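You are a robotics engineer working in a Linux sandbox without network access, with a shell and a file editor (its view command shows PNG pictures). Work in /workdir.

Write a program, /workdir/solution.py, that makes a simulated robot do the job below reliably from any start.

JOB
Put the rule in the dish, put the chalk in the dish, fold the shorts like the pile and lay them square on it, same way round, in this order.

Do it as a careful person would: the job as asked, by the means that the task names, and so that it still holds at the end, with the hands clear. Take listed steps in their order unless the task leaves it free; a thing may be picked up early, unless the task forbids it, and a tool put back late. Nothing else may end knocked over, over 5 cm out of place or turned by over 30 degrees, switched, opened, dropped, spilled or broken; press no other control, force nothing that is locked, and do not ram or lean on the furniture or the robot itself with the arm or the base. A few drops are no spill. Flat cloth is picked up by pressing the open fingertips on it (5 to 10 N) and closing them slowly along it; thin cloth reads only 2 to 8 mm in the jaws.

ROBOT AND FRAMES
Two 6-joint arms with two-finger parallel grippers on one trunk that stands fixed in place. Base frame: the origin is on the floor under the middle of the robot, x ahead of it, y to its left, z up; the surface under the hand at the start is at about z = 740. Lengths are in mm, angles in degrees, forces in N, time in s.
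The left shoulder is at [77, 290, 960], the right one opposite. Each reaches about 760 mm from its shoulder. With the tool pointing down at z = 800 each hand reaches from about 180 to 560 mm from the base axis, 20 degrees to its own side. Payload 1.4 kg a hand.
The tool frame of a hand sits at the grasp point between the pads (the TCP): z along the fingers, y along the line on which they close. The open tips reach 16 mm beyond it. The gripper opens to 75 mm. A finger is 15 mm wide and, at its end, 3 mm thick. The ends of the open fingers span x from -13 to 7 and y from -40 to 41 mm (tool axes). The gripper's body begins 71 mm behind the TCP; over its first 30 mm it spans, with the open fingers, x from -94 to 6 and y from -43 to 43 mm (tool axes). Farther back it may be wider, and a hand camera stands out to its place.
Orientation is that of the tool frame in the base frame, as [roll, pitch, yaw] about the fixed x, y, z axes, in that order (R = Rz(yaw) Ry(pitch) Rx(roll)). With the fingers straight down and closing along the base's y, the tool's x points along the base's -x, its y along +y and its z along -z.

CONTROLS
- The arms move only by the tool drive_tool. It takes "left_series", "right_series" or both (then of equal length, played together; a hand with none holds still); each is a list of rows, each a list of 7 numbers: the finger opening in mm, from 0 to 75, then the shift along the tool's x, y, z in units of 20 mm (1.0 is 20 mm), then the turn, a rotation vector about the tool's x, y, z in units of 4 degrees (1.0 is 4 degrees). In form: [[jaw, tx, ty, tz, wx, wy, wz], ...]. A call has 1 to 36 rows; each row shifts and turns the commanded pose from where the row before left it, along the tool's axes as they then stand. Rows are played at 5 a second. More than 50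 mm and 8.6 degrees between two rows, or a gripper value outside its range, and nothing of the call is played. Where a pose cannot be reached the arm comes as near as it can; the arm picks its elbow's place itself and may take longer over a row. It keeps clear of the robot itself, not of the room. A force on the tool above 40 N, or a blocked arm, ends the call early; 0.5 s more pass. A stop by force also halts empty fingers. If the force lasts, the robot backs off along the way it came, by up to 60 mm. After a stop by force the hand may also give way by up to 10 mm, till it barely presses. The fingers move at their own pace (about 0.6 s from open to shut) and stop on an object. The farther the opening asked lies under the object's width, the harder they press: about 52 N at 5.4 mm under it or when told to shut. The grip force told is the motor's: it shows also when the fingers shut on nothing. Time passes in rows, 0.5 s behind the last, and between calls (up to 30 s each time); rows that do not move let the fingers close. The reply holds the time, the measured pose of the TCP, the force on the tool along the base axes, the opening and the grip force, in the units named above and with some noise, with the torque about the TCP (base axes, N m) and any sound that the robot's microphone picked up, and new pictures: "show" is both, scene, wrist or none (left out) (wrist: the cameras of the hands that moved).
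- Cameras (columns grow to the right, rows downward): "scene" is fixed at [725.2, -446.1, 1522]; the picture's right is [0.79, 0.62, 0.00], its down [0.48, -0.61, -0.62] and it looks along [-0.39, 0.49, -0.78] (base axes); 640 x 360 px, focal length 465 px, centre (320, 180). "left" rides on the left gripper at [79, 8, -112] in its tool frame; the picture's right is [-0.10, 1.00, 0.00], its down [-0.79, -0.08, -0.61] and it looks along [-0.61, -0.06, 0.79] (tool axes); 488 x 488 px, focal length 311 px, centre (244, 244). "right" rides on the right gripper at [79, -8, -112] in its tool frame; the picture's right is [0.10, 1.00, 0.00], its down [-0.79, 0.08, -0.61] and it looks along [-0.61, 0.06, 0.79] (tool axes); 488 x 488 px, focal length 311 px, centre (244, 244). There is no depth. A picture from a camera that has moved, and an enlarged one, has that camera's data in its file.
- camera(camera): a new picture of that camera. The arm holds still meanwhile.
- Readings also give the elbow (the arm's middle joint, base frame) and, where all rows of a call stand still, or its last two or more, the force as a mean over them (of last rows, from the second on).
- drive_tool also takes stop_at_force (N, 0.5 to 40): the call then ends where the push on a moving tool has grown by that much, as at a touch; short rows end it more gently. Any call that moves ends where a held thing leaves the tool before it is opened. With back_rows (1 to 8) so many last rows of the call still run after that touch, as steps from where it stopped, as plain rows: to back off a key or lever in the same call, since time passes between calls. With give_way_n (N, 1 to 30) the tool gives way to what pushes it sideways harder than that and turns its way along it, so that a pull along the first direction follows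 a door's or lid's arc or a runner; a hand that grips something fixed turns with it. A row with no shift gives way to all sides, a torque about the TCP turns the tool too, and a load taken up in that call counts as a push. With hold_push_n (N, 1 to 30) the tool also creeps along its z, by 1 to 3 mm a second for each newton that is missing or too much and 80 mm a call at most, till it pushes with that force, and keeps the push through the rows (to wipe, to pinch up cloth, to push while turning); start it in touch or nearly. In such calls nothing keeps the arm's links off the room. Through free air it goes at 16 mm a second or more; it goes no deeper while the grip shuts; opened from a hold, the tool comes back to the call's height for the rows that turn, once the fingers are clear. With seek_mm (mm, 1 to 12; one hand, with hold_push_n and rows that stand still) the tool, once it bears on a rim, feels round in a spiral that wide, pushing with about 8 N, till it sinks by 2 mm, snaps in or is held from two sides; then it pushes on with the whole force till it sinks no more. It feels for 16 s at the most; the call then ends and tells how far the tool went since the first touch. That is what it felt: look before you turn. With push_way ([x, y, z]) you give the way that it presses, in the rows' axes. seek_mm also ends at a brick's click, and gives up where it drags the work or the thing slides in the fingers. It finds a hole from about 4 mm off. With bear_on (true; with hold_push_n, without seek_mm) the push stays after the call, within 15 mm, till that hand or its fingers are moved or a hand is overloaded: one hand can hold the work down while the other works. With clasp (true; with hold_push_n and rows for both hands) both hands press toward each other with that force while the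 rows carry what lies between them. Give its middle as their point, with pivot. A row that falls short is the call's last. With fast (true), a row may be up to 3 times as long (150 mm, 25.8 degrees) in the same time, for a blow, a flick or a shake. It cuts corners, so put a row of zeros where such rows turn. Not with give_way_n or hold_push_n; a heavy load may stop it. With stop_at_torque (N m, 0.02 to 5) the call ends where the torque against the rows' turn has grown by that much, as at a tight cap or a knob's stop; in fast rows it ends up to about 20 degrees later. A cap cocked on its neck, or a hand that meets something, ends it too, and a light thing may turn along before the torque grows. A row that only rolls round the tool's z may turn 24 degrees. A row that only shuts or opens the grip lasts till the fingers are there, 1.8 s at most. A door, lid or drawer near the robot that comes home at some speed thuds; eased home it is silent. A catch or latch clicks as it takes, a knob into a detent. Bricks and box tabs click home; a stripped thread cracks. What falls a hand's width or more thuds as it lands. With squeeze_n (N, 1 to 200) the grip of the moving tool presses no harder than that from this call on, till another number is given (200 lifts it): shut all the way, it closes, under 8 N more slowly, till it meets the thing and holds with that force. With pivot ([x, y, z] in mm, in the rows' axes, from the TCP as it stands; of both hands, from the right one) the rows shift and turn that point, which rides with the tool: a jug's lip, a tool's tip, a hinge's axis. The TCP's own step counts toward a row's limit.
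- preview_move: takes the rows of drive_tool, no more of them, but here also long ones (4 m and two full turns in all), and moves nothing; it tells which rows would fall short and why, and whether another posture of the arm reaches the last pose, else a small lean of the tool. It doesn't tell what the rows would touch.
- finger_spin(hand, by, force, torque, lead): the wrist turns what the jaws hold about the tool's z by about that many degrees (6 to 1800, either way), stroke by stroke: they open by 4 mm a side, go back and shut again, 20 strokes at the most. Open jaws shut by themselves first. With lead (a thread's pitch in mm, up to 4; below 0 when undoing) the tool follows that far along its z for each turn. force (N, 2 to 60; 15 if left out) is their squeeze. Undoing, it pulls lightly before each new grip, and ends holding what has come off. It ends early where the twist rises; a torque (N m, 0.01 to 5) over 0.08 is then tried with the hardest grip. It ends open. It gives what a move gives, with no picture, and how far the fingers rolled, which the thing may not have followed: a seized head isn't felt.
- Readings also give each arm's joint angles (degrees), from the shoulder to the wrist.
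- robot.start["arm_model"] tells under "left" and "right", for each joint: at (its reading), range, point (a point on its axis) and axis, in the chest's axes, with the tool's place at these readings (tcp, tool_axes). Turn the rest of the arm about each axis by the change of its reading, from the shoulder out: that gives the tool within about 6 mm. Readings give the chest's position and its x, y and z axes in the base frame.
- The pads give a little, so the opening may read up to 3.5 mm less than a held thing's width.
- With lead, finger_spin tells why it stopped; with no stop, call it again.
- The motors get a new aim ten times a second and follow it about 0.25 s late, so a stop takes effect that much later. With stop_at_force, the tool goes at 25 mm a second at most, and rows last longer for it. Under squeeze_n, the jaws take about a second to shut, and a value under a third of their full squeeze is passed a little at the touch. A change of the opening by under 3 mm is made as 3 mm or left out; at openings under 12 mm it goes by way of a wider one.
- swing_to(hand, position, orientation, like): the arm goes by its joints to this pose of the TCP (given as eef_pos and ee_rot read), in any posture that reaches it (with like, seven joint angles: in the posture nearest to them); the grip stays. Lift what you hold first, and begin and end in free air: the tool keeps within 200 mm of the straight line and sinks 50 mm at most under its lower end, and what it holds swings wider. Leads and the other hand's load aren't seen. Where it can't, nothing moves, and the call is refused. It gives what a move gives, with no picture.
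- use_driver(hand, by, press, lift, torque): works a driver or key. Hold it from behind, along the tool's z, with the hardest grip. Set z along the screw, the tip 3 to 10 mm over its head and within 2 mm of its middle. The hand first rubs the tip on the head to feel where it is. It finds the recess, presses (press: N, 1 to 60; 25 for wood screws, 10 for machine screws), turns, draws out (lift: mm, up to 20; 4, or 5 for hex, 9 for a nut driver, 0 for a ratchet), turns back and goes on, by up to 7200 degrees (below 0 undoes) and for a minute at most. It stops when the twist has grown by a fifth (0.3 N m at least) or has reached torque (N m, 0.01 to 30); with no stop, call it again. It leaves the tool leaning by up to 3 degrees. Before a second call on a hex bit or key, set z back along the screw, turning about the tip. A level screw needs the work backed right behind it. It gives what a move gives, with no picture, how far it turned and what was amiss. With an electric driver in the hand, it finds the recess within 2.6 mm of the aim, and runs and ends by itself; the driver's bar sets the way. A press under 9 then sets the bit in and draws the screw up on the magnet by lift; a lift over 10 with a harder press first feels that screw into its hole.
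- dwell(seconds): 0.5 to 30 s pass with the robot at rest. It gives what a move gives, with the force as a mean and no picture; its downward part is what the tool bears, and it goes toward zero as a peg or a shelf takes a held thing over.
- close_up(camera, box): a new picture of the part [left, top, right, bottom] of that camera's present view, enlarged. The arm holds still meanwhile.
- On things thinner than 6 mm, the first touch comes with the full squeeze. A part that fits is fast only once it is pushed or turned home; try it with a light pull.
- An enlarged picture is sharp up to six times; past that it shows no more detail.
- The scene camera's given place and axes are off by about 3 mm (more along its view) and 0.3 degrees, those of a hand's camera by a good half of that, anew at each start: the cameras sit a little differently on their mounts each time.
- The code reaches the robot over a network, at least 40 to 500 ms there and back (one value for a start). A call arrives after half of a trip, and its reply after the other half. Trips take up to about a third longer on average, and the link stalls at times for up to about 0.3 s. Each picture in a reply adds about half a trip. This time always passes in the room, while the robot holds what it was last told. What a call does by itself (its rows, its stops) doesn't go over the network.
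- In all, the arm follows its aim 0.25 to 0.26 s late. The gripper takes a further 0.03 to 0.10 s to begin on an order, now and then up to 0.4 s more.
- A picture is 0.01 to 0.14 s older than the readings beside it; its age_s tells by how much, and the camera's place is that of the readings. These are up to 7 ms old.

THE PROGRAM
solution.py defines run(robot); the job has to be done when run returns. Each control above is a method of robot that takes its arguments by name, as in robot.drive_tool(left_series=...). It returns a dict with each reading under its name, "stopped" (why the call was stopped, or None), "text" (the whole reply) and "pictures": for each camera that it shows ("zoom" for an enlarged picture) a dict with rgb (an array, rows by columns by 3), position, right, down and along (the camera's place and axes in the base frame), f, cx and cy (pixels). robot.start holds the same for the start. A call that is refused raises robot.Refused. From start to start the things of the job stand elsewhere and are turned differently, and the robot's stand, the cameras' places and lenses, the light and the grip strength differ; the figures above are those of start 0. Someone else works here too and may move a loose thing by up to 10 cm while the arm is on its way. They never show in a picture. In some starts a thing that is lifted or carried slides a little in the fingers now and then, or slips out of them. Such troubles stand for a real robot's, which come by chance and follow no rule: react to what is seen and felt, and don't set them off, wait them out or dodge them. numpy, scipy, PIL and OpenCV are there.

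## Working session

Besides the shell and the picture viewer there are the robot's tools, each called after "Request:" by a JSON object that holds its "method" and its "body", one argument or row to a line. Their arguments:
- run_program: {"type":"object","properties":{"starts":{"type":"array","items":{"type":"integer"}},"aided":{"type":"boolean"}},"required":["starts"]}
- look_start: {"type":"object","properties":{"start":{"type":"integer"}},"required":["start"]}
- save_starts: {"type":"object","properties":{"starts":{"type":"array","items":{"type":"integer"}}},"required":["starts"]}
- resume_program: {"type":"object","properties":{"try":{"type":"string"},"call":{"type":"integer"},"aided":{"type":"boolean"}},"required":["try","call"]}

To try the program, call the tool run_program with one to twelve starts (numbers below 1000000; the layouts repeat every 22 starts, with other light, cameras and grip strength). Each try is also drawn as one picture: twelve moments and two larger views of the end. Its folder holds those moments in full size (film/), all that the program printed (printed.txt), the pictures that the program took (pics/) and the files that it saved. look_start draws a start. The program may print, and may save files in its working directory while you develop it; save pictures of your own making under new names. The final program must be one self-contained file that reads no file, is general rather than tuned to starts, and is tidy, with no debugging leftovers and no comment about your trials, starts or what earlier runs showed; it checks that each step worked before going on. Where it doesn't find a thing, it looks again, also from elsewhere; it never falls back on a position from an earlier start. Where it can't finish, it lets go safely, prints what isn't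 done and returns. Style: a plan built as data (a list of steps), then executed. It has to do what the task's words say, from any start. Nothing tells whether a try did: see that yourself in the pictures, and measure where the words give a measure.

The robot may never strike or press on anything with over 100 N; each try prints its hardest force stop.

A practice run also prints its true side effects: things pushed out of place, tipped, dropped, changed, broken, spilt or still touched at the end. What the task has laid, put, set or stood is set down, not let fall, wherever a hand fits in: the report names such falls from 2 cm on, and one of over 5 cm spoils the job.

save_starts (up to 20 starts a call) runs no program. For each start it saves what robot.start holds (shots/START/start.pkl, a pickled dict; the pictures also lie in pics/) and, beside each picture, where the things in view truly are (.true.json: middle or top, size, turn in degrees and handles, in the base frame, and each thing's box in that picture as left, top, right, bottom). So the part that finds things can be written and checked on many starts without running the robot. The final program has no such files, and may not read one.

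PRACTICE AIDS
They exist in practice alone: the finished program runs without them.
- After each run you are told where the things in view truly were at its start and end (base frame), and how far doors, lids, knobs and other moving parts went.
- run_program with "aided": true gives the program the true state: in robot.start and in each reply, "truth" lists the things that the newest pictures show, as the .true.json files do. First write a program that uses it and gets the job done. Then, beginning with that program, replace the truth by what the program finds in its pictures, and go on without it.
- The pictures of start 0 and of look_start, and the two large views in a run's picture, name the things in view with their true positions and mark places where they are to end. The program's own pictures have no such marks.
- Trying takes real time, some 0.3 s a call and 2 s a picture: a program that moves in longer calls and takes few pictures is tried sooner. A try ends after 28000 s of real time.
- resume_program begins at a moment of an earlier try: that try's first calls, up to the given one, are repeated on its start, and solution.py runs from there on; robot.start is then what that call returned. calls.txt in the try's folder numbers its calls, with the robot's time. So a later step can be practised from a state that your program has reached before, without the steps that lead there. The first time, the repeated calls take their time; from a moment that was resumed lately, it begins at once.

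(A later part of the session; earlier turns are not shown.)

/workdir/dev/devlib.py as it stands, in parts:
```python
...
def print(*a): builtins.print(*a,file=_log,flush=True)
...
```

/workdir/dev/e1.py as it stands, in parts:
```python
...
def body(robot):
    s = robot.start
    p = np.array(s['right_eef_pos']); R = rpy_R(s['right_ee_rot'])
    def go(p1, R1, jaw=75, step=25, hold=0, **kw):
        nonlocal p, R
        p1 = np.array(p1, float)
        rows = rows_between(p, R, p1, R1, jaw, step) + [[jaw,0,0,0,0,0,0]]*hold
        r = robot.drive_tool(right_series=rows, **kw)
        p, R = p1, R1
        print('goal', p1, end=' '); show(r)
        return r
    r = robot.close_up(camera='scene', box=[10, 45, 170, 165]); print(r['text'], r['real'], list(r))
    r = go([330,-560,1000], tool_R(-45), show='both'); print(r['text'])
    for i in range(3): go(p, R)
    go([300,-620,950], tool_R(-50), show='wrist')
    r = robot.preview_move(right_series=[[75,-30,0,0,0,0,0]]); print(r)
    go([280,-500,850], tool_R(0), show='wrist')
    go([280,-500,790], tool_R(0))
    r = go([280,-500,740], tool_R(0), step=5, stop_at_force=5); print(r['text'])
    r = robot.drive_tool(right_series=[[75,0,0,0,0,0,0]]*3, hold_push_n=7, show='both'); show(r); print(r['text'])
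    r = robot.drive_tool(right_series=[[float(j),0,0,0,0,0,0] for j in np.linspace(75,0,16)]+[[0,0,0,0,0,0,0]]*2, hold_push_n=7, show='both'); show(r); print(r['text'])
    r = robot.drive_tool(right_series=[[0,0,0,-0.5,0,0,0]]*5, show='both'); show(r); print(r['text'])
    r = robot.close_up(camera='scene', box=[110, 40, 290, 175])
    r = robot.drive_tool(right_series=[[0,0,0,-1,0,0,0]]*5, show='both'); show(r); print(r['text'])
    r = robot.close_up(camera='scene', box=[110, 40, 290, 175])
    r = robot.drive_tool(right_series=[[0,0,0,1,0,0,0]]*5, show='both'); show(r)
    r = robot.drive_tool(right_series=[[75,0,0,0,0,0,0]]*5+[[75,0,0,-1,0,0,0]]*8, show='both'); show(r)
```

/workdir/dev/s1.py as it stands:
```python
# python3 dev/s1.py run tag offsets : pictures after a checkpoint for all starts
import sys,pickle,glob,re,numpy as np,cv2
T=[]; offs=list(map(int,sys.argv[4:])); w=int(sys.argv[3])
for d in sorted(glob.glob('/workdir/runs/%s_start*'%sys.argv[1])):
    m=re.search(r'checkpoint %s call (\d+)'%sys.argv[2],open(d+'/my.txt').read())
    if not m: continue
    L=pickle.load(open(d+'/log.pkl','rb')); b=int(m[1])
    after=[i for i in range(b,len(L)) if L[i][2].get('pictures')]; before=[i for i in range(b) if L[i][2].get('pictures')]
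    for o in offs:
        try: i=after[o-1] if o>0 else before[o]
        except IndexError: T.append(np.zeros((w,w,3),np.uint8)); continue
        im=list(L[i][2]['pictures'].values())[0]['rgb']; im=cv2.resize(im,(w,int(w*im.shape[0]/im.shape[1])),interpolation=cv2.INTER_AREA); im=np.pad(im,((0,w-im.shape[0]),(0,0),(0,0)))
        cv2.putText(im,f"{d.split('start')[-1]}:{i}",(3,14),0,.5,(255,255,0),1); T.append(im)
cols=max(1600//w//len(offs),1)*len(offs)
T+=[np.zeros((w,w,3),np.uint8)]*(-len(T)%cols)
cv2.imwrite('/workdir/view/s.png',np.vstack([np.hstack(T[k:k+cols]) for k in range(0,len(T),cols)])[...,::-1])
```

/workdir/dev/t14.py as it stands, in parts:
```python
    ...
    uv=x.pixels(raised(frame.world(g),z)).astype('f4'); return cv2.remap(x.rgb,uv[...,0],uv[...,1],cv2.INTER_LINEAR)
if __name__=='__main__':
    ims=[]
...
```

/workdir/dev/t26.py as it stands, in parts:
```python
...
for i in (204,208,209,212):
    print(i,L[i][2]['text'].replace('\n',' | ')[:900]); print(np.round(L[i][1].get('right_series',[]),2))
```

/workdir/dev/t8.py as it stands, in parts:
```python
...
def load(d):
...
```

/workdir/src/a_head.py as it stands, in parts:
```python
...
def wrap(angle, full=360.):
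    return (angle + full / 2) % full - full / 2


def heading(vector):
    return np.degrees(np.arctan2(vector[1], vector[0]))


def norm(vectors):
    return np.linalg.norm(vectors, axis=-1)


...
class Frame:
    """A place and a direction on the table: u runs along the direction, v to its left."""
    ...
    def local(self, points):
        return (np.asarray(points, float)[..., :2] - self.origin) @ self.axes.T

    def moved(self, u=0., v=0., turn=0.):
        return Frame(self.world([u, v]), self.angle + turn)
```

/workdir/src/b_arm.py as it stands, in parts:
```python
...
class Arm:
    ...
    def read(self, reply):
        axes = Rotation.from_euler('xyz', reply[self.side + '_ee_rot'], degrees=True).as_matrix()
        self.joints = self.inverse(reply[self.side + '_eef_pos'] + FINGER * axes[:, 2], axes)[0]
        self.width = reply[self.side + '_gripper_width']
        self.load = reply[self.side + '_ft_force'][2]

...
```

View /workdir/view/s.png

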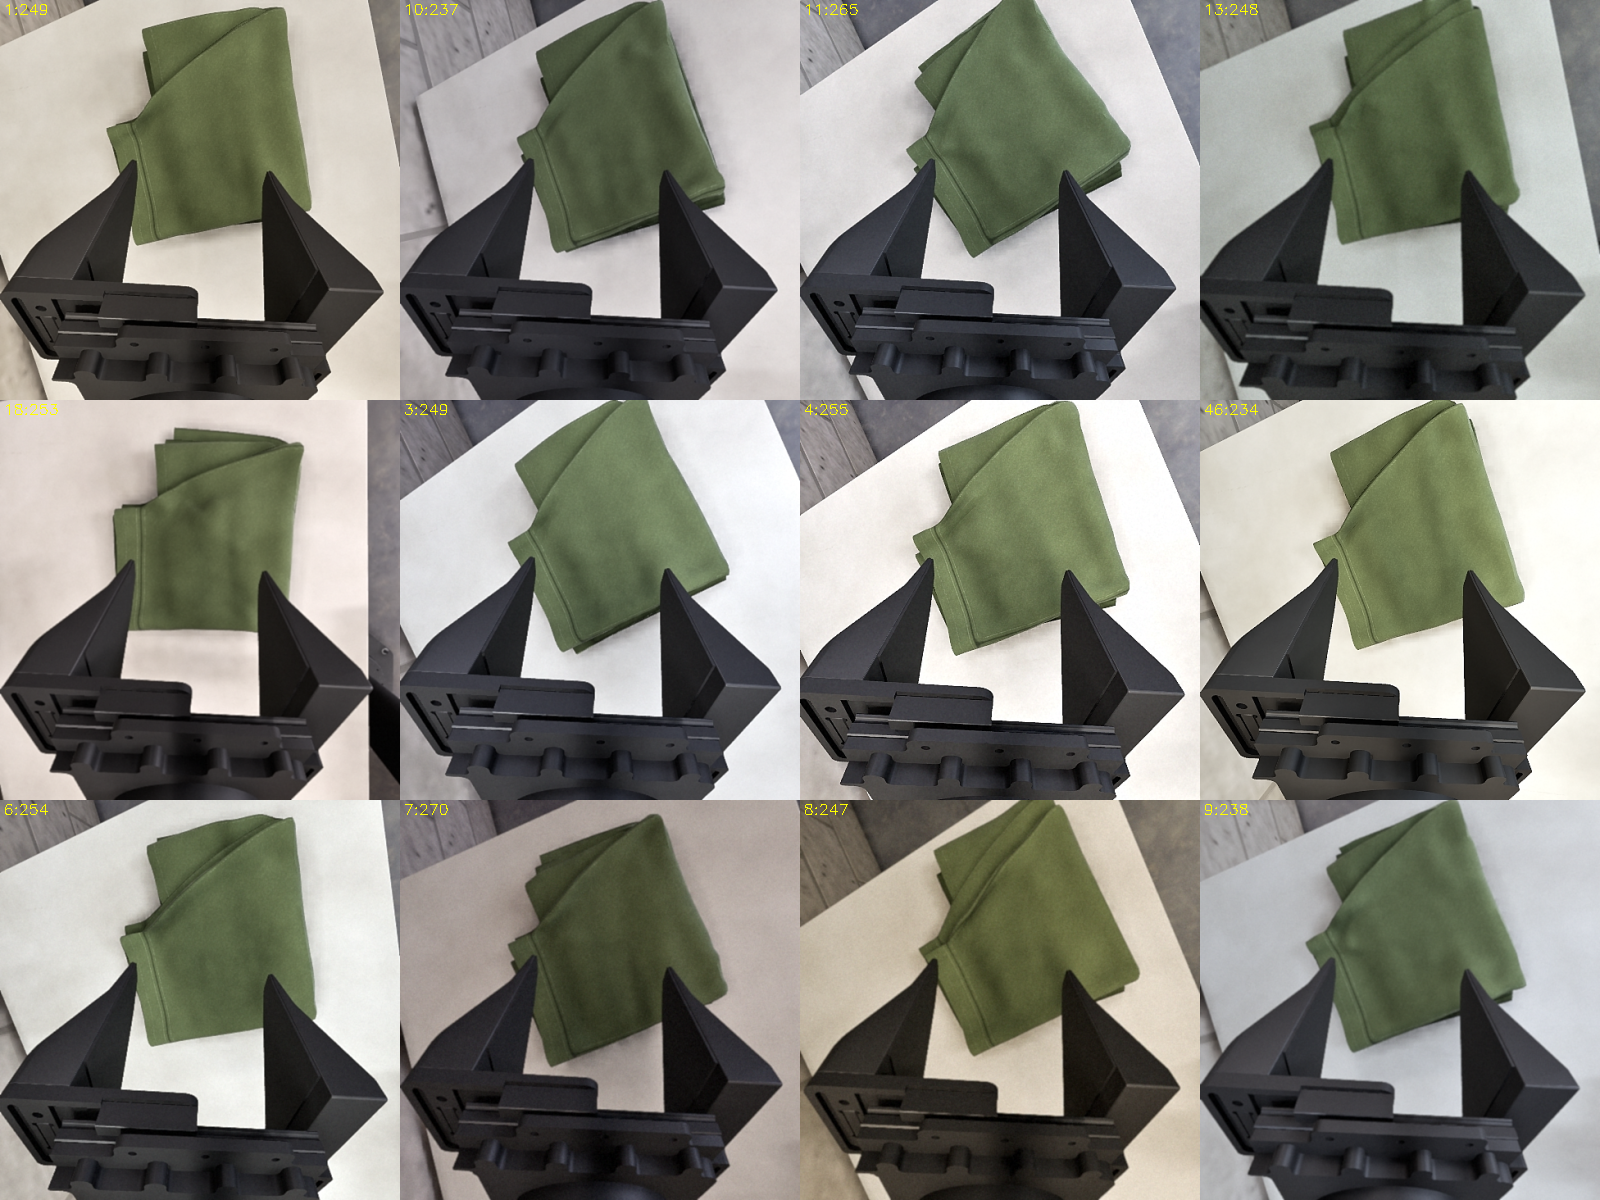

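```bash
cd /workdir; python3 - <<'EOF'
import pickle
for s in (7,46):
    L=pickle.load(open(f'runs/041_start{s}/log.pkl','rb'))
    for t in L[-1][2]['truth']: print(t)
    print()
EOF
cat runs/041_start7/my.txt | cut -c1-220 | tail -42
```

```text
{'name': 'rule', 'centre': [252.0, 94.0, 755.0], 'size': [125.0, 16.0, 22.0], 'yaw': -4.0, 'tilt': 0, 'foot_top_z': [744.0, 766.0]}
{'name': 'crew dish', 'top': [242.0, 111.0, 744.0], 'size': [114.0, 164.0], 'yaw': -93.0}
{'name': 'chalk', 'centre': [275.0, 138.0, 755.0], 'size': [75.0, 22.0, 22.0], 'yaw': -2.0, 'tilt': 0, 'foot_top_z': [744.0, 766.0]}
{'name': 'work shorts', 'centre': [437.0, -786.0, 781.0], 'corners': [[327.0, -938.0, 792.0], [540.0, -927.0, 774.0], [578.0, -636.0, 784.0], [308.0, -678.0, 783.0]], 'top_z': 803.0, 'own_corners': [[512.0, -924.0, 773.0], [540.0, -927.0, 774.0], [604.0, -815.0, 774.0], [591.0, -837.0, 793.0]], 'lies_open': 0.32, 'neck': [578.0, -643.0, 792.0]}
{'name': 'folded shorts', 'centre': [457.0, -823.0, 764.0], 'size': [317.0, 278.0, 16.0], 'yaw': -87.0, 'tilt': 0, 'foot_top_z': [756.0, 772.0]}
{'name': 'folded shorts', 'centre': [438.0, -825.0, 748.0], 'size': [317.0, 278.0, 16.0], 'yaw': -90.0, 'tilt': 0, 'foot_top_z': [737.0, 758.0]}
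{'name': 'dish', 'centre': [242.0, 111.0, 754.0], 'size': [120.0, 170.0, 28.0], 'yaw': -93.0, 'tilt': 0, 'foot_top_z': [740.0, 768.0]}

{'name': 'rule', 'centre': [291.0, 183.0, 755.0], 'size': [125.0, 16.0, 22.0], 'yaw': -4.0, 'tilt': 0, 'foot_top_z': [744.0, 766.0]}
{'name': 'crew dish', 'top': [293.0, 205.0, 744.0], 'size': [114.0, 164.0], 'yaw': -95.0}
{'name': 'chalk', 'centre': [294.0, 227.0, 755.0], 'size': [75.0, 22.0, 22.0], 'yaw': -4.0, 'tilt': 0, 'foot_top_z': [744.0, 766.0]}
{'name': 'work shorts', 'centre': [454.0, -734.0, 782.0], 'corners': [[353.0, -885.0, 778.0], [546.0, -896.0, 774.0], [593.0, -582.0, 789.0], [321.0, -618.0, 787.0]], 'top_z': 806.0, 'own_corners': [[537.0, -871.0, 773.0], [546.0, -896.0, 774.0], [621.0, -768.0, 775.0], [609.0, -773.0, 798.0]], 'lies_open': 0.31, 'neck': [593.0, -582.0, 789.0]}
{'name': 'dish', 'centre': [293.0, 205.0, 754.0], 'size': [120.0, 170.0, 28.0], 'yaw': -95.0, 'tilt': 0, 'foot_top_z': [740.0, 768.0]}
{'name': 'folded shorts', 'centre': [474.0, -754.0, 764.0], 'size': [317.0, 278.0, 16.0], 'yaw': -83.0, 'tilt': 0, 'foot_top_z': [756.0, 772.0]}
{'name': 'folded shorts', 'centre': [456.0, -753.0, 748.0], 'size': [317.0, 278.0, 16.0], 'yaw': -86.0, 'tilt': 0, 'foot_top_z': [737.0, 758.0]}

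   track 134 F(371.2 -309.0 -3.2) -> F(370.2 -310.2 -3.4) sd [1.5 0.8 0.3] z 743.9 truth [[-185, 318], [-199, -308], [283, -202], [293, 192], [290, -3]]
   track 144 F(370.9 -310.5 -3.3) -> F(362.4 -303.1 -4.2) sd [2.8 2.7 0.7] z 743.9 truth [[-167, 308], [-186, -317], [292, -199], [292, 195], [292, -1]]
   track 155 F(445.0 -28.0 -5.0) -> F(445.8 -9.3 -0.8) sd [0.9 0.8 0.2] z 744.1 truth [[-182, -132], [-184, -319], [295, -200], [270, -96], [294, -12]]
S1 result hem [7.9 5.1] waist [-7.1  4.9] z [761. 742. 745. 772.] top 772.0
fold_lengthwise F(445.8 -9.3 -0.8) None
== checkpoint fold_lengthwise call 166 clock 307.3 real 615
   track 176 F(445.8 -9.3 -0.8) -> F(450.5 -9.2 -0.5) sd [0.7 0.4 0.2] z 745.4 truth [[-180, -314], [-188, -319], [292, -201], [285, -197], [292, -9]]
halved [-187.1 -320.3] [301.1  -6.5] [np.float64(-14.501660030806793), np.float64(-9.681801262041652), np.float64(-6.8618752532534)]
locate_halved F(450.5 -9.2 -0.5) None
== checkpoint locate_halved call 177 clock 332.0 real 636
   track 193 F(590.2 -661.4 1.3) -> F(590.2 -660.4 1.9) sd [0.9 0.6 0.2] z 759.8 truth [[-311, 349], [-319, 344], [165, 442], [158, 447], [173, 634]]
measure_pile F(450.5 -9.2 -0.5) (F(593.0 -654.3 3.2), np.float64(276.0520278990722), np.float64(770.8062634819993))
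== checkpoint measure_pile call 194 clock 353.5 real 664
S2 result F(718.0 -45.0 1.6) corners [[-277, -271], [-87, -287], [1, 2], [-272, -8]] own [[-115, -289], [-87, -287], [0, -184], [-8, -192]] top 781.0
fold_across F(714.9 -31.3 -0.5) (F(593.0 -654.3 3.2), np.float64(276.0520278990722), np.float64(770.8062634819993))
== checkpoint fold_across call 212 clock 399.0 real 992
   track 215 F(714.9 -31.3 45.0) -> F(717.5 -37.6 46.2) sd [0.9 1.7 0.6] z 748.4 truth [[-290, -130], [-268, -148], [-134, -136], [-146, -136], [-5, -5]]
   tow 215 grip [-263.7 -247.2] to go 735 angle 8.8 end -0.0
   track 219 F(688.8 -54.3 52.0) -> F(679.9 -58.3 52.7) sd [1.  1.9 0.7] z 750.0 truth [[-282, -141], [-259, -158], [-126, -140], [-136, -139], [-3, -2]]
   tow 219 grip [-262.  -245.7] to go 679 angle 20.0 end -0.0
   track 223 F(644.1 -90.6 63.1) -> F(637.0 -92.8 64.1) sd [0.9 1.9 0.7] z 749.9 truth [[-283, -140], [-261, -157], [-127, -140], [-138, -138], [-4, -2]]
   tow 223 grip [-261.8 -245.3] to go 603 angle 28.7 end -0.0
   track 227 F(613.5 -134.6 71.9) -> F(605.0 -134.0 73.6) sd [0.8 1.7 0.7] z 747.6 truth [[-289, -137], [-266, -155], [-131, -139], [-142, -138], [-6, -3]]
   tow 227 grip [-262.6 -245.3] to go 535 angle 35.7 end -0.0
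   track 231 F(591.7 -181.8 78.8) -> F(585.1 -189.5 79.9) sd [0.9 1.7 0.7] z 748.5 truth [[-290, -136], [-266, -154], [-131, -137], [-143, -137], [-7, -1]]
   tow 231 grip [-262.6 -245.3] to go 473 angle 41.1 end 0.0
   track 235 F(577.0 -259.5 84.2) -> F(572.2 -268.4 85.0) sd [0.9 1.6 0.7] z 748.8 truth [[-296, -132], [-267, -153], [-131, -137], [-142, -137], [-7, -1]]
   tow 235 grip [-262.6 -245.3] to go 403 angle 42.8 end 0.0
   track 239 F(572.8 -326.5 85.9) -> F(582.2 -339.1 84.9) sd [2.2 3.2 0.9] z 749.9 truth [[-303, -127], [-268, -149], [-130, -134], [-143, -133], [-5, 1]]
   tow 239 grip [-262.6 -245.3] to go 337 angle 36.2 end 0.0
   track 243 F(600.9 -398.3 79.3) -> F(596.6 -403.0 80.7) sd [2.5 3.1 1. ] z 749.4 truth [[-300, -119], [-267, -147], [-127, -136], [-136, -135], [-2, -1]]
   tow 243 grip [-262.6 -245.3] to go 272 angle 27.7 end 0.0
   track 247 F(618.7 -451.5 70.8) -> F(624.0 -450.7 71.0) sd [3.6 4.8 1.5] z 748.7 truth [[-284, -119], [-259, -146], [-129, -133], [-143, -133], [-5, 0]]
   tow 247 grip [-262.6 -245.3] to go 215 angle 17.7 end 0.0
   track 251 F(635.1 -508.6 60.8) -> F(644.0 -510.4 58.9) sd [4.2 7.3 2.4] z 748.4 truth [[-272, -122], [-249, -149], [-129, -129], [-142, -134], [-7, 4]]
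   tow 251 grip [-262.6 -245.3] to go 159 angle 8.1 end -0.0
   tow 252 grip [-262.6 -245.3] to go 98 angle 4.9 end -0.0
   tow 253 grip [-262.6 -245.3] to go 62 angle 2.9 end -0.2
lay_on_pile F(590.3 -664.0 2.9) (F(593.0 -654.3 3.2), np.float64(276.0520278990722), np.float64(770.8062634819993))
== checkpoint lay_on_pile call 261 clock 458.1 real 1367
   track 268 F(593.0 -654.3 3.2) -> F(575.0 -638.5 7.1) sd [3.1 2.5 0.7] z 783.6 truth [[-98, -276], [-70, -282], [7, -179], [-9, -199], [2, -5]]
LAID corners [[-275, -267], [-62, -267], [-8, 22], [-280, -6]] own [[-89, -262], [-62, -267], [8, -158], [-6, -179], [-9, 15]] z [773, 774, 774, 793, 792] top 803.0 | seen [-17.1  16.8] 3.9 pile est [5.6 2.8] 0.2 276
```

```bash
cd /workdir; cat > dev/t31.py <<'EOF'
exec(open('/workdir/dev/off.py').read())
import re
for d in sorted(sum([glob.glob('/workdir/runs/%s_start*'%a) for a in sys.argv[1:]],[])):
    txt=open(d+'/my.txt').read()
    if 'LAID' not in txt: continue
    L=pickle.load(open(d+'/log.pkl','rb')); base=int((re.search(r'resumed.*',txt) and 0) or 0)
    n_end=int(re.search(r'checkpoint lay_on_pile call (\d+)',txt)[1])
    clock=float(re.search(r'checkpoint lay_on_pile call \d+ clock ([\d.]+)',txt)[1])
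    k=[i for i,c in enumerate(L) if abs(c[2].get('clock',0)-clock)<.06][0]; base=n_end-k
    pile=[t for c in L for t in c[2].get('truth',[]) if t['name']=='folded shorts' and t['centre'][2]>756][-1]
    f=Frame(pile['centre'][:2],pile['yaw']+90).moved(139,158.5)
    tows={int(m[1])-base:(float(m[2]),float(m[3]),int(m[4])) for m in re.finditer(r'tow (\d+) grip \[ *(\S+) +(\S+) *\] to go (\d+)',txt)}
    tracks={int(m[1])-base:np.array([float(m[2]),float(m[3])]) for m in re.finditer(r'track (\d+) F\(.*?\) -> F\((\S+) (\S+)',txt)}
    out=[]; tip=None; neck=None; last=max(tows)
    for i,(n,kw,r) in enumerate(L):
        if 'true_tips' in r and (i<=last or r['right_gripper_width']<20 and i<k): tip=r['true_tips']['right'][0]
        for t in r.get('truth',[]):
            if t['name']=='work shorts': neck=np.array(t['neck']); T=t
        if i in tows and i in tracks and tows[i][2]<420:
            g=np.array(tows[i][:2]); sl=heading(-g); a=heading(neck[:2]-tip[:2])-sl-f.angle; e=heading(tracks[i]-tip[:2])-sl-f.angle
            out.append('%d: v%.0f %.1f(%+.1f)'%(tows[i][2],f.local(tip)[1],a,e-a))
    a=heading(neck[:2]-tip[:2])-sl-f.angle
    print(d.split('/')[-1],' | '.join(out[-4:]),'|| end tip',f.local(tip).round(),'grip',g.round(),'angle %.1f'%a,'len %.0f'%(norm(neck[:2]-tip[:2])-norm(g)))
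EOF
python3 dev/t31.py 040 041
```

```text
040_start0 330: v-5 26.6(-0.4) | 263: v-72 26.7(-0.0) | 208: v-122 21.2(-0.7) | 148: v-165 13.0(-0.4) || end tip [-258. -256.] grip [-256. -252.] angle -2.2 len -3
040_start12 337: v-19 54.0(+0.8) | 272: v-81 44.8(+1.3) | 215: v-134 32.7(-0.1) | 170: v-166 19.3(-2.3) || end tip [-256. -246.] grip [-254. -239.] angle 4.2 len -7
040_start13 309: v-44 41.4(+1.0) | 259: v-97 36.6(+1.8) | 195: v-151 27.9(+1.1) | 130: v-197 18.6(+1.6) || end tip [-264. -255.] grip [-256. -248.] angle 1.0 len -0
040_start15 307: v-30 32.8(+1.2) | 255: v-81 29.5(+1.0) | 188: v-136 20.0(+0.7) | 126: v-175 8.5(+0.4) || end tip [-252. -250.] grip [-253. -247.] angle -1.8 len -13
040_start18 354: v122 116.3(+0.1) | 296: v137 115.7(+3.1) | 229: v87 98.8(+2.7) | 159: v25 82.4(+0.0) || end tip [ -70. -119.] grip [-236. -241.] angle 48.5 len -12
040_start19 305: v-30 34.0(+0.0) | 254: v-83 30.3(+0.2) | 195: v-133 23.6(-0.8) | 137: v-174 16.0(-0.8) || end tip [-247. -248.] grip [-250. -246.] angle 1.4 len -10
040_start21 345: v2 41.5(-0.2) | 285: v-59 38.1(-0.1) | 218: v-113 27.8(+0.3) | 157: v-157 16.3(-0.4) || end tip [-256. -240.] grip [-260. -240.] angle 0.7 len -5
040_start46 309: v-26 34.6(-0.0) | 255: v-83 30.4(+0.8) | 191: v-139 23.4(+0.1) | 129: v-180 13.5(-0.5) || end tip [-254. -251.] grip [-255. -245.] angle 1.4 len 1
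040_start5 318: v-28 29.9(-1.4) | 261: v-83 26.1(-1.7) | 196: v-134 15.9(-1.2) | 145: v-171 4.8(-1.6) || end tip [-261. -250.] grip [-251. -251.] angle -5.4 len -5
040_start6 378: v28 46.4(-0.5) | 318: v-35 46.8(-1.0) | 259: v-93 41.2(-1.4) | 188: v-151 30.0(-1.6) || end tip [-258. -239.] grip [-258. -242.] angle 1.2 len -3
040_start8 310: v-35 38.0(+0.1) | 256: v-91 34.3(+0.6) | 191: v-146 25.7(-0.3) | 133: v-180 15.6(-1.3) || end tip [-264. -247.] grip [-259. -243.] angle 0.8 len 4
041_start1 342: v-12 45.7(-0.1) | 281: v-71 39.9(-0.6) | 220: v-119 29.4(-0.6) | 158: v-164 19.3(-0.8) || end tip [-259. -252.] grip [-259. -248.] angle 2.7 len -0
041_start10 346: v5 37.3(-0.1) | 283: v-52 32.9(+0.2) | 221: v-104 21.6(+0.6) | 168: v-139 9.4(-1.4) || end tip [-253. -242.] grip [-252. -236.] angle -1.4 len -8
041_start11 333: v-11 21.0(+1.1) | 269: v-67 17.2(+1.2) | 214: v-102 8.8(+1.1) | 163: v-134 1.0(+0.0) || end tip [-259. -251.] grip [-259. -245.] angle 0.1 len -10
041_start13 304: v-53 37.3(+0.9) | 250: v-102 30.2(+1.1) | 187: v-153 20.9(+0.2) | 123: v-196 12.3(+0.0) || end tip [-260. -266.] grip [-256. -260.] angle 0.6 len -1
041_start18 321: v-82 50.6(+0.0) | 252: v-127 50.3(-0.5) | 188: v-180 37.8(-0.6) | 123: v-205 22.7(-0.5) || end tip [-255. -242.] grip [-250. -242.] angle 0.9 len 5
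041_start3 317: v-24 28.0(-0.0) | 257: v-80 24.3(-0.3) | 195: v-123 13.7(-0.5) | 141: v-156 3.8(-1.0) || end tip [-262. -247.] grip [-256. -242.] angle -3.4 len -2
041_start4 318: v-28 39.1(+1.4) | 259: v-83 32.4(+0.4) | 193: v-135 23.5(-0.1) | 136: v-172 15.7(-1.7) || end tip [-259. -247.] grip [-262. -243.] angle 1.6 len -9
041_start46 372: v35 28.6(-0.7) | 310: v-29 30.2(-0.5) | 250: v-85 25.6(-0.4) | 190: v-131 15.5(-0.5) || end tip [-254. -251.] grip [-254. -248.] angle 0.0 len 1
041_start6 316: v-40 49.1(-1.3) | 258: v-95 41.0(-0.6) | 189: v-153 30.3(-1.5) | 122: v-191 17.7(-1.8) || end tip [-249. -248.] grip [-256. -246.] angle 5.0 len -4
041_start7 337: v-8 38.3(-0.1) | 272: v-71 33.7(+0.1) | 215: v-116 24.1(-0.1) | 159: v-153 14.1(-0.7) || end tip [-257. -249.] grip [-263. -245.] angle 3.6 len 3
041_start8 315: v-37 37.7(+0.9) | 258: v-93 32.9(+1.6) | 194: v-144 22.9(+0.6) | 135: v-180 13.0(-0.2) || end tip [-261. -259.] grip [-256. -253.] angle 1.4 len 0
041_start9 316: v-30 36.7(+0.9) | 262: v-79 29.6(+0.7) | 202: v-124 18.6(+0.2) | 146: v-156 8.7(-0.4) || end tip [-264. -246.] grip [-261. -238.] angle 0.7 len 3
```

```bash
cd /workdir; cat > dev/towdata.py <<'EOF'
exec(open('/workdir/dev/off.py').read())
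import re
def load(d):
    txt=open(d+'/my.txt').read()
    if 'LAID' not in txt or 'S2 result' not in txt and 'resumed' not in txt: return
    L=pickle.load(open(d+'/log.pkl','rb'))
    m=re.search(r'checkpoint lay_on_pile call (\d+) clock ([\d.]+)',txt)
    k=[i for i,c in enumerate(L) if abs(c[2].get('clock',0)-float(m[2]))<.06][0]; base=int(m[1])-k
    piles=[t for c in L for t in c[2].get('truth',[]) if t['name']=='folded shorts' and t['centre'][2]>756]
    if norm(np.subtract(piles[0]['centre'],piles[-1]['centre']))>15: return
    f=Frame(piles[-1]['centre'][:2],piles[-1]['yaw']+90).moved(139,158.5)
    tows={int(m[1])-base:(float(m[2]),float(m[3]),int(m[4])) for m in re.finditer(r'tow (\d+) grip \[ *(\S+) +(\S+) *\] to go (\d+)',txt)}
    tracks={int(m[1])-base:np.array([float(m[2]),float(m[3])]) for m in re.finditer(r'track (\d+) F\(.*?\) -> F\((\S+) (\S+)',txt)}
    first,last=min(tows),max(tows); path=[]; obs=[]; tip=None; T=None
    P=lambda t:f.local(np.array(t['own_corners']+[t['neck']]+t['corners']))
    for i,(n,kw,r) in enumerate(L[:k]):
        if 'true_tips' in r and 'right_series' in kw:
            new=r['true_tips']['right'][0]; R=Rotation.from_euler('xyz',r['right_ee_rot'],degrees=True).as_matrix()
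            if i>first and kw['right_series'][0][0]==0:
                pts=[np.zeros(3)]; p=np.zeros(3); A=R.copy()
                for row in kw['right_series'][::-1]:
                    A=A@Rotation.from_rotvec(-4*np.array(row[4:]),degrees=True).as_matrix(); p=p-A@(20*np.array(row[1:4])); pts.append(p+16*(A[:,2]-R[:,2]))
                pts=new+np.array(pts[::-1]); pts+=(tip-pts[0])*np.linspace(1,0,len(pts))[:,None]; path+=list(pts[1:])
            if i<=first or kw['right_series'][0][0]==0: tip=new
            if i<=first: path=[tip]
        for t in r.get('truth',[]):
            if t['name']=='work shorts': T=t
        if i in tows and i in tracks: obs.append((len(path)-1,P(T),f.local(tracks[i])))
    Tend=[t for c in L for t in c[2].get('truth',[]) if t['name']=='work shorts'][-1]
    path=np.array(path); path=np.c_[f.local(path),path[:,2]-740]
    est=re.search(r'pile est \[ *(\S+) +(\S+) *\] (\S+)',txt)
    return dict(name=d.split('/')[-1],path=path,obs=obs,end=P(Tend),grip=np.array(tows[last][:2]),est=np.array([float(x) for x in est.groups()]),pile=(f.origin,f.angle))
if __name__=='__main__':
    D=[x for a in sys.argv[1:] for d in sorted(glob.glob('/workdir/runs/%s_start*'%a)) for x in [load(d)] if x]
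    pickle.dump(D,open('/workdir/dev/tows.pkl','wb')); print(len(D))
EOF
python3 dev/towdata.py 040 041; cat > dev/t32.py <<'EOF'
exec(open('/workdir/dev/off.py').read())
D=pickle.load(open('/workdir/dev/tows.pkl','rb'))
im=np.full((1000,1000,3),255,np.uint8); X=lambda p:(np.c_[500-p[:,1]*1.0-0,450-p[:,0]*1.0]*1.0+[100,0]).astype(np.int32)
cv2.polylines(im,[X(np.array([[0,0],[-278,0],[-278,-317],[0,-317]]))],True,(0,0,0),1)
for d in D:
    sl=heading(-d['grip']); a=heading(d['end'][4]-d['path'][-1,:2])-sl
    col=(0,0,255) if a>2.5 else (255,0,0) if a<-1.7 else (150,150,150)
    cv2.polylines(im,[X(d['path'][:,:2])],False,col,1)
    cv2.polylines(im,[X(np.array([o[1][4] for o in d['obs']]+[d['end'][4]]))],False,col,1)
cv2.imwrite('/workdir/view/s.png',im[:800])
EOF
python3 dev/t32.py
```

```text
22
```

View /workdir/view/s.png

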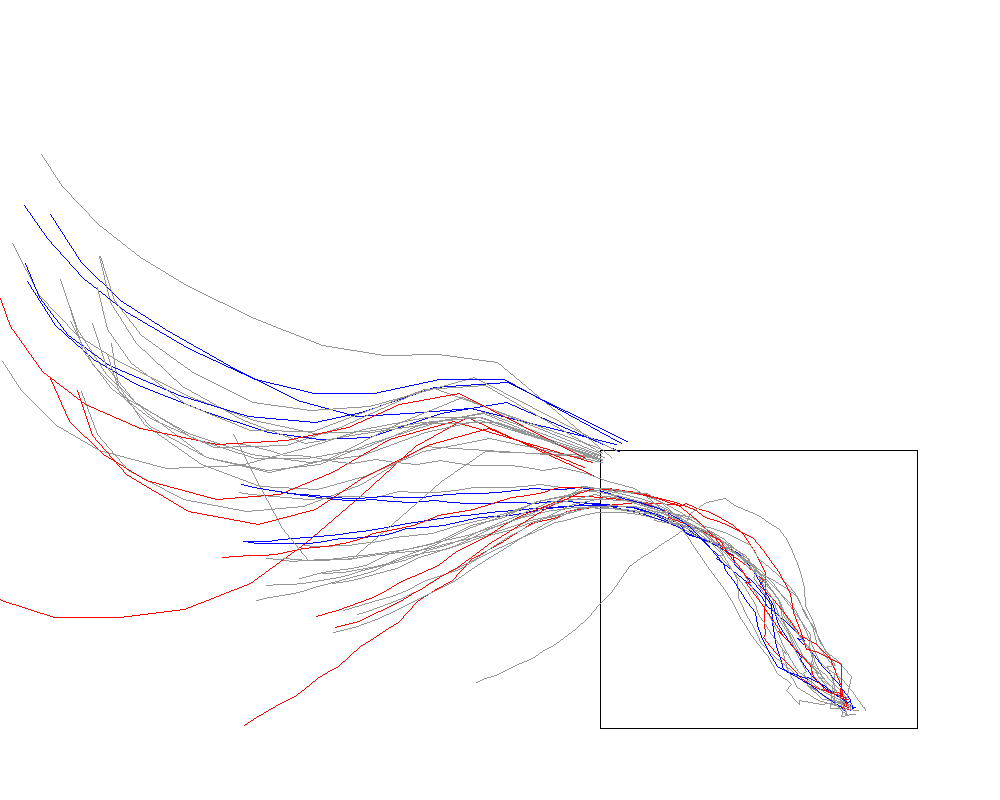

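```bash
cd /workdir; cat > dev/t33.py <<'EOF'
exec(open('/workdir/dev/off.py').read())
D=pickle.load(open('/workdir/dev/tows.pkl','rb'))
def dense(p):
    s=np.r_[0,np.cumsum(norm(np.diff(p[:,:2],axis=0)))]; n=max(int(s[-1]/6),2); t=np.linspace(0,s[-1],n+1); return np.c_[[np.interp(t,s,p[:,i]) for i in range(3)]].T
SEG=[]
for d in D:
    sl=heading(-d['grip']); O=[(i,P) for i,P,_ in d['obs']]+[(len(d['path'])-1,d['end'])]
    for k,((i,P),(j,Q)) in enumerate(zip(O,O[1:])):
        if k==0: continue
        a=heading(P[4]-d['path'][i,:2])-sl; b=heading(Q[4]-d['path'][j,:2])-sl
        SEG.append((d['name'],dense(d['path'][i:j+1]),a,b,sl,k==len(O)-2))
def sim(p,a,sl,m):
    for x,y in zip(p,p[1:]):
        w=np.interp(-x[1],[m['v0'],m['v1']],[0,1]); w2=np.interp(-y[1],[m['v0'],m['v1']],[0,1])
        on=np.interp(-x[1],[m['o0'],m['o1']],[0,1])
        sway=wrap(heading(y-x)-(a+sl+180+m['skew']+on*m['skew2']))
        a+=np.degrees(norm((y-x)[:2])*np.sin(np.radians(sway))/(m['L']+on*m['L2']))+m['climb']*(w2-w)
    return a
base=dict(L=210,L2=0,skew=6,skew2=0,climb=-6,v0=20,v1=160,o0=60,o1=160)
def res(m): return np.array([sim(p,a,sl,m)-b for _,p,a,b,sl,_ in SEG])
last=np.array([s[5] for s in SEG]); v=np.array([s[1][0,1] for s in SEG])
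def show(m):
    r=res(m); print({k:round(float(x),1) for k,x in m.items()}); print('   last %.2f+-%.2f'%(r[last].mean(),r[last].std()),' | '.join('%.2f+-%.2f'%(r[k].mean(),r[k].std()) for lo,hi in ((100,999),(20,100),(-50,20),(-100,-50),(-200,-100)) for k in [~last&(v>lo)&(v<=hi)]))
show(base)
for keys in (['L','skew','climb'],['L','skew','climb','L2'],['L','skew','climb','L2','skew2'],['L','skew','climb','L2','skew2','v0','v1']):
    x=least_squares(lambda x:res({**base,**dict(zip(keys,x))})*(1+last),[base[k] for k in keys],x_scale=[{'L':30,'L2':30,'v0':30,'v1':30}.get(k,2) for k in keys],diff_step=None).x
    m={**base,**dict(zip(keys,x))}; show(m)
print(res(m)[last])
# body against diagonal
for d in D:
    E=d['end']; sl=heading(-d['grip']); a=heading(E[4]-d['path'][-1,:2])-sl
    C=E[5:]; sp=C[np.argmax(C@[-1,1])]; p=dense(d['path']); 
    print(d['name'],'diag %.1f'%a,'waist %.1f'%(heading(E[4]-E[2])-90-a),'spine %.1f'%(heading(E[4]-sp)-a),'last pull %.0f'%wrap(heading(p[-1]-p[-7])-sl-180),'%.0f'%wrap(heading(p[-1]-p[-17])-sl-180),'neck',E[4].round(),'tip',d['path'][-1].round(),'grip',d['grip'].round(),'est',d['est'])
EOF
python3 dev/t33.py
```

```text
{'L': 210.0, 'L2': 0.0, 'skew': 6.0, 'skew2': 0.0, 'climb': -6.0, 'v0': 20.0, 'v1': 160.0, 'o0': 60.0, 'o1': 160.0}
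   last 0.09+-1.86 1.19+-0.86 | 0.15+-1.32 | -0.40+-1.63 | 1.56+-1.52 | 1.25+-0.84
{'L': 230.3, 'L2': 0.0, 'skew': 7.9, 'skew2': 0.0, 'climb': -8.1, 'v0': 20.0, 'v1': 160.0, 'o0': 60.0, 'o1': 160.0}
   last 0.04+-1.55 0.01+-0.85 | -0.60+-1.37 | -1.31+-1.66 | 0.87+-1.41 | 1.17+-0.82
{'L': 221.5, 'L2': 16.4, 'skew': 8.6, 'skew2': 0.0, 'climb': -7.4, 'v0': 20.0, 'v1': 160.0, 'o0': 60.0, 'o1': 160.0}
   last 0.02+-1.48 0.15+-0.86 | -0.67+-1.34 | -1.33+-1.65 | 0.90+-1.42 | 1.30+-0.82
{'L': 243.6, 'L2': 8.4, 'skew': 4.6, 'skew2': 5.6, 'climb': -9.8, 'v0': 20.0, 'v1': 160.0, 'o0': 60.0, 'o1': 160.0}
   last -0.14+-1.42 0.25+-0.86 | -0.06+-1.44 | -1.10+-1.69 | 0.79+-1.35 | 1.18+-0.89
{'L': 224.6, 'L2': 24.6, 'skew': 8.0, 'skew2': 1.3, 'climb': -8.0, 'v0': 65.0, 'v1': 165.5, 'o0': 60.0, 'o1': 160.0}
   last -0.02+-1.44 0.17+-0.85 | -0.34+-1.29 | 0.00+-1.64 | -0.12+-1.38 | 0.62+-0.94
[ 3.  -1.4 -0.5  1.8 -0.2 -0.6  0.5  2.2 -0.1  0.2 -1.   0.7 -1.7 -0.   1.1  1.8  0.6 -0.2 -2.6 -3.  -0.7 -0.6]
040_start0 diag -2.2 waist 1.5 spine 0.4 last pull -7 -7 neck [  5. -16.] tip [-258. -256.   61.] grip [-256. -252.] est [-0.5 -0.5  0. ]
040_start12 diag 4.2 waist 1.1 spine 0.1 last pull 6 9 neck [-25.   7.] tip [-256. -246.   64.] grip [-254. -239.] est [-5.7  3.   0.7]
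040_start13 diag 1.0 waist 0.3 spine 1.7 last pull -25 -19 neck [-13.  -2.] tip [-264. -255.   61.] grip [-256. -248.] est [-3.4 -1.5  0.3]
040_start15 diag -1.8 waist 5.7 spine 2.0 last pull 13 -1 neck [ -2. -20.] tip [-252. -250.   58.] grip [-253. -247.] est [1.  0.6 0. ]
040_start19 diag 1.4 waist 4.9 spine 0.9 last pull 1 -13 neck [-9. -3.] tip [-247. -248.   60.] grip [-250. -246.] est [ 7.5 -1.4 -0.7]
040_start21 diag 0.7 waist 2.8 spine 2.2 last pull 13 -6 neck [-4. -1.] tip [-256. -240.   52.] grip [-260. -240.] est [ 7.4  2.9 -0.2]
040_start46 diag 1.4 waist 2.4 spine 2.6 last pull 31 -6 neck [-5.  1.] tip [-254. -251.   61.] grip [-255. -245.] est [-0.5 -0.5 -0.3]
040_start5 diag -5.4 waist 2.7 spine 1.4 last pull 0 11 neck [  9. -28.] tip [-261. -250.   52.] grip [-251. -251.] est [ 3.7 -6.1 -0.8]
040_start6 diag 1.2 waist 1.6 spine -0.2 last pull -32 -25 neck [-8.  6.] tip [-258. -239.   56.] grip [-258. -242.] est [ 8.5  0.7 -0.2]
040_start8 diag 0.8 waist 2.0 spine -0.3 last pull -12 -7 neck [-6.  2.] tip [-264. -247.   56.] grip [-259. -243.] est [-2.1 -3.4 -0.2]
041_start1 diag 2.7 waist 2.2 spine 0.9 last pull -21 -9 neck [-12.   8.] tip [-259. -252.   57.] grip [-259. -248.] est [ 0.8 -0.   0.2]
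041_start10 diag -1.4 waist 3.5 spine 1.9 last pull 21 11 neck [ -1. -17.] tip [-253. -242.   58.] grip [-252. -236.] est [ 1.1 -2.2 -0.5]
041_start11 diag 0.1 waist 5.0 spine 3.6 last pull 39 22 neck [ -7. -11.] tip [-259. -251.   54.] grip [-259. -245.] est [-0.4  1.2  0.1]
041_start13 diag 0.6 waist 3.3 spine 2.7 last pull -8 -8 neck [-8. -4.] tip [-260. -266.   57.] grip [-256. -260.] est [-4.2 -2.9  0.3]
041_start18 diag 0.9 waist 2.4 spine 2.0 last pull -25 -25 neck [-5.  8.] tip [-255. -242.   57.] grip [-250. -242.] est [ 0.7 -0.7 -0.1]
041_start3 diag -3.4 waist 0.8 spine -0.5 last pull 10 10 neck [  6. -22.] tip [-262. -247.   58.] grip [-256. -242.] est [-1.1 -5.3 -0.8]
041_start4 diag 1.6 waist 4.5 spine 1.5 last pull -1 -5 neck [-10.  -3.] tip [-259. -247.   61.] grip [-262. -243.] est [ 3.5  1.4 -0. ]
041_start46 diag 0.0 waist 1.5 spine 0.5 last pull 19 4 neck [ 0. -2.] tip [-254. -251.   60.] grip [-254. -248.] est [-0.2  0.2 -0.3]
041_start6 diag 5.0 waist 0.6 spine 0.0 last pull -31 -8 neck [-18.  16.] tip [-249. -248.   57.] grip [-256. -246.] est [ 8.   1.5 -0.1]
041_start7 diag 3.6 waist 2.0 spine 0.8 last pull 10 -0 neck [-9. 15.] tip [-257. -249.   59.] grip [-263. -245.] est [5.6 2.8 0.2]
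041_start8 diag 1.4 waist 2.2 spine 2.4 last pull 3 -6 neck [-10.   1.] tip [-261. -259.   62.] grip [-256. -253.] est [-0.7 -2.1 -0.1]
041_start9 diag 0.7 waist 2.4 spine 2.1 last pull 21 3 neck [-4. -3.] tip [-264. -246.   56.] grip [-261. -238.] est [-2.8 -4.4 -0.1]
```

```bash
cd /workdir; cat > dev/t34.py <<'EOF'
exec(open('/workdir/dev/off.py').read())
import re
for d in sorted(sum([glob.glob('/workdir/runs/%s_start*'%a) for a in sys.argv[1:]],[])):
    txt=open(d+'/my.txt').read(); m=re.search(r'measure_pile F\((\S+) (\S+) (\S+)\).*\n== checkpoint measure_pile call (\d+)',txt); e=re.search(r'checkpoint fold_across call (\d+)',txt)
    if not e: continue
    f=Frame((float(m[1]),float(m[2])),float(m[3])); L=pickle.load(open(d+'/log.pkl','rb')); a,b=int(m[4]),int(e[1])
    rows=[(r['true_tips'],r['left_gripper_width'],r['right_gripper_width']) for n,kw,r in L[a:b] if 'true_tips' in r and r['left_gripper_width']<25 and r['right_gripper_width']<25]
    T=[t for c in L[:a] for t in c[2].get('truth',[]) if t['name']=='work shorts'][-1]; U=[t for c in L[:b+1] for t in c[2].get('truth',[]) if t['name']=='work shorts'][-1]
    P=lambda T:f.local(np.array(T['own_corners']+[T['neck']])).round().astype(int)
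    print(d.split('/')[-1][:3],d.split('start')[-1],'|',' '.join('%s %s'%(f.local(t['left'][0]).round().astype(int),f.local(t['right'][0]).round().astype(int)) for t,_,_ in (rows[0],rows[-1])),'w',rows[0][1:],'d hem',(P(U)-P(T))[:2].tolist(),'d waist',(P(U)-P(T))[[2,4]].tolist(),'S1 hem',(P(T)[0]-P(T)[1]).tolist())
EOF
python3 dev/t34.py 040 041; python3 dev/s1.py 041 fold_across 400 -1
```

```text
040 0 | [ 18 -56] [  13 -254] [ 31 -46] [  27 -254] w (10.6, 12.8) d hem [[341, -25], [360, -22]] d waist [[-29, -21], [-31, -22]] S1 hem [9, 15]
040 12 | [ 32 -57] [  19 -251] [ 38 -45] [  34 -255] w (11.6, 11.6) d hem [[327, -10], [376, -12]] d waist [[-22, -27], [-21, -38]] S1 hem [13, -3]
040 13 | [ 24 -56] [  10 -253] [ 37 -46] [  30 -253] w (11.8, 5.0) d hem [[263, -54], [352, -24]] d waist [[-34, -30], [-30, -30]] S1 hem [24, 54]
040 15 | [ 25 -56] [  13 -253] [ 27 -46] [  28 -253] w (11.6, 12.1) d hem [[324, -27], [354, -24]] d waist [[-24, -21], [-27, -24]] S1 hem [19, -7]
040 18 | [ 35 -54] [  18 -250] [ 33 -42] [  30 -253] w (8.7, 12.7) d hem [[337, -21], [268, -43]] d waist [[-35, -24], [-35, -23]] S1 hem [-2, -37]
040 19 | [ 31 -55] [  18 -252] [ 30 -44] [  30 -254] w (12.2, 10.3) d hem [[316, -29], [370, -13]] d waist [[-32, -20], [-38, -27]] S1 hem [20, -11]
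040 21 | [ 24 -57] [  15 -255] [ 31 -46] [  24 -255] w (14.6, 11.3) d hem [[294, -31], [349, -29]] d waist [[-30, -19], [-39, -23]] S1 hem [24, -1]
040 46 | [ 32 -56] [  16 -255] [ 34 -47] [  29 -254] w (9.2, 10.4) d hem [[304, -9], [358, -9]] d waist [[-25, -29], [-24, -35]] S1 hem [9, 28]
040 5 | [ 26 -55] [  13 -253] [ 37 -45] [  28 -252] w (10.9, 11.9) d hem [[347, -27], [355, -22]] d waist [[-27, -26], [-23, -28]] S1 hem [1, 17]
040 6 | [ 27 -55] [  11 -252] [ 34 -44] [  25 -254] w (12.0, 12.4) d hem [[307, -8], [353, -22]] d waist [[-25, -20], [-34, -23]] S1 hem [23, 9]
040 8 | [ 26 -58] [  18 -252] [ 37 -46] [  30 -253] w (9.9, 12.1) d hem [[310, -31], [370, -16]] d waist [[-22, -21], [-29, -23]] S1 hem [13, 26]
040 9 | [ 26 -55] [  18 -251] [ 28 -44] [  31 -253] w (12.3, 12.3) d hem [[334, -30], [381, -7]] d waist [[-22, -19], [-26, -25]] S1 hem [11, 5]
041 1 | [ 23 -59] [  15 -253] [ 32 -49] [  25 -254] w (9.5, 12.2) d hem [[306, -30], [355, -25]] d waist [[-26, -20], [-30, -23]] S1 hem [21, 2]
041 10 | [ 24 -58] [  14 -252] [ 33 -45] [  28 -250] w (9.5, 12.2) d hem [[329, -32], [354, -28]] d waist [[-28, -24], [-32, -35]] S1 hem [13, 5]
041 11 | [ 31 -57] [  16 -253] [ 34 -47] [  31 -253] w (10.6, 14.9) d hem [[335, -18], [374, -14]] d waist [[-18, -17], [-25, -26]] S1 hem [17, -3]
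041 13 | [ 24 -58] [  14 -255] [ 37 -48] [  28 -255] w (10.4, 12.0) d hem [[309, -28], [354, -27]] d waist [[-22, -27], [-27, -23]] S1 hem [19, 16]
041 18 | [ 33 -55] [  23 -251] [ 36 -43] [  31 -253] w (8.7, 12.7) d hem [[332, -14], [380, -11]] d waist [[-33, -22], [-33, -21]] S1 hem [10, 10]
041 3 | [ 27 -56] [  20 -254] [ 38 -46] [  32 -254] w (12.0, 11.0) d hem [[339, -34], [374, -20]] d waist [[-28, -26], [-27, -30]] S1 hem [9, 13]
041 4 | [ 29 -58] [  14 -254] [ 31 -47] [  25 -254] w (8.7, 9.0) d hem [[322, -7], [352, -15]] d waist [[-22, -20], [-28, -28]] S1 hem [7, 6]
041 46 | [ 24 -57] [  17 -253] [ 35 -47] [  30 -253] w (12.4, 13.6) d hem [[319, -27], [357, -23]] d waist [[-30, -28], [-28, -30]] S1 hem [17, 11]
041 6 | [ 23 -57] [  14 -254] [ 38 -49] [  26 -253] w (9.8, 10.6) d hem [[319, -33], [359, -24]] d waist [[-26, -20], [-34, -22]] S1 hem [17, 14]
041 7 | [ 32 -59] [  18 -254] [ 35 -48] [  31 -255] w (10.5, 10.0) d hem [[343, -12], [379, -4]] d waist [[-18, -16], [-24, -24]] S1 hem [8, 5]
041 8 | [ 23 -56] [  15 -253] [ 33 -48] [  27 -253] w (11.0, 12.1) d hem [[338, -23], [358, -23]] d waist [[-25, -24], [-31, -23]] S1 hem [5, 30]
041 9 | [ 22 -56] [  15 -253] [ 28 -47] [  29 -251] w (6.9, 11.4) d hem [[306, -3], [371, -5]] d waist [[-24, -21], [-30, -21]] S1 hem [25, -12]
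```

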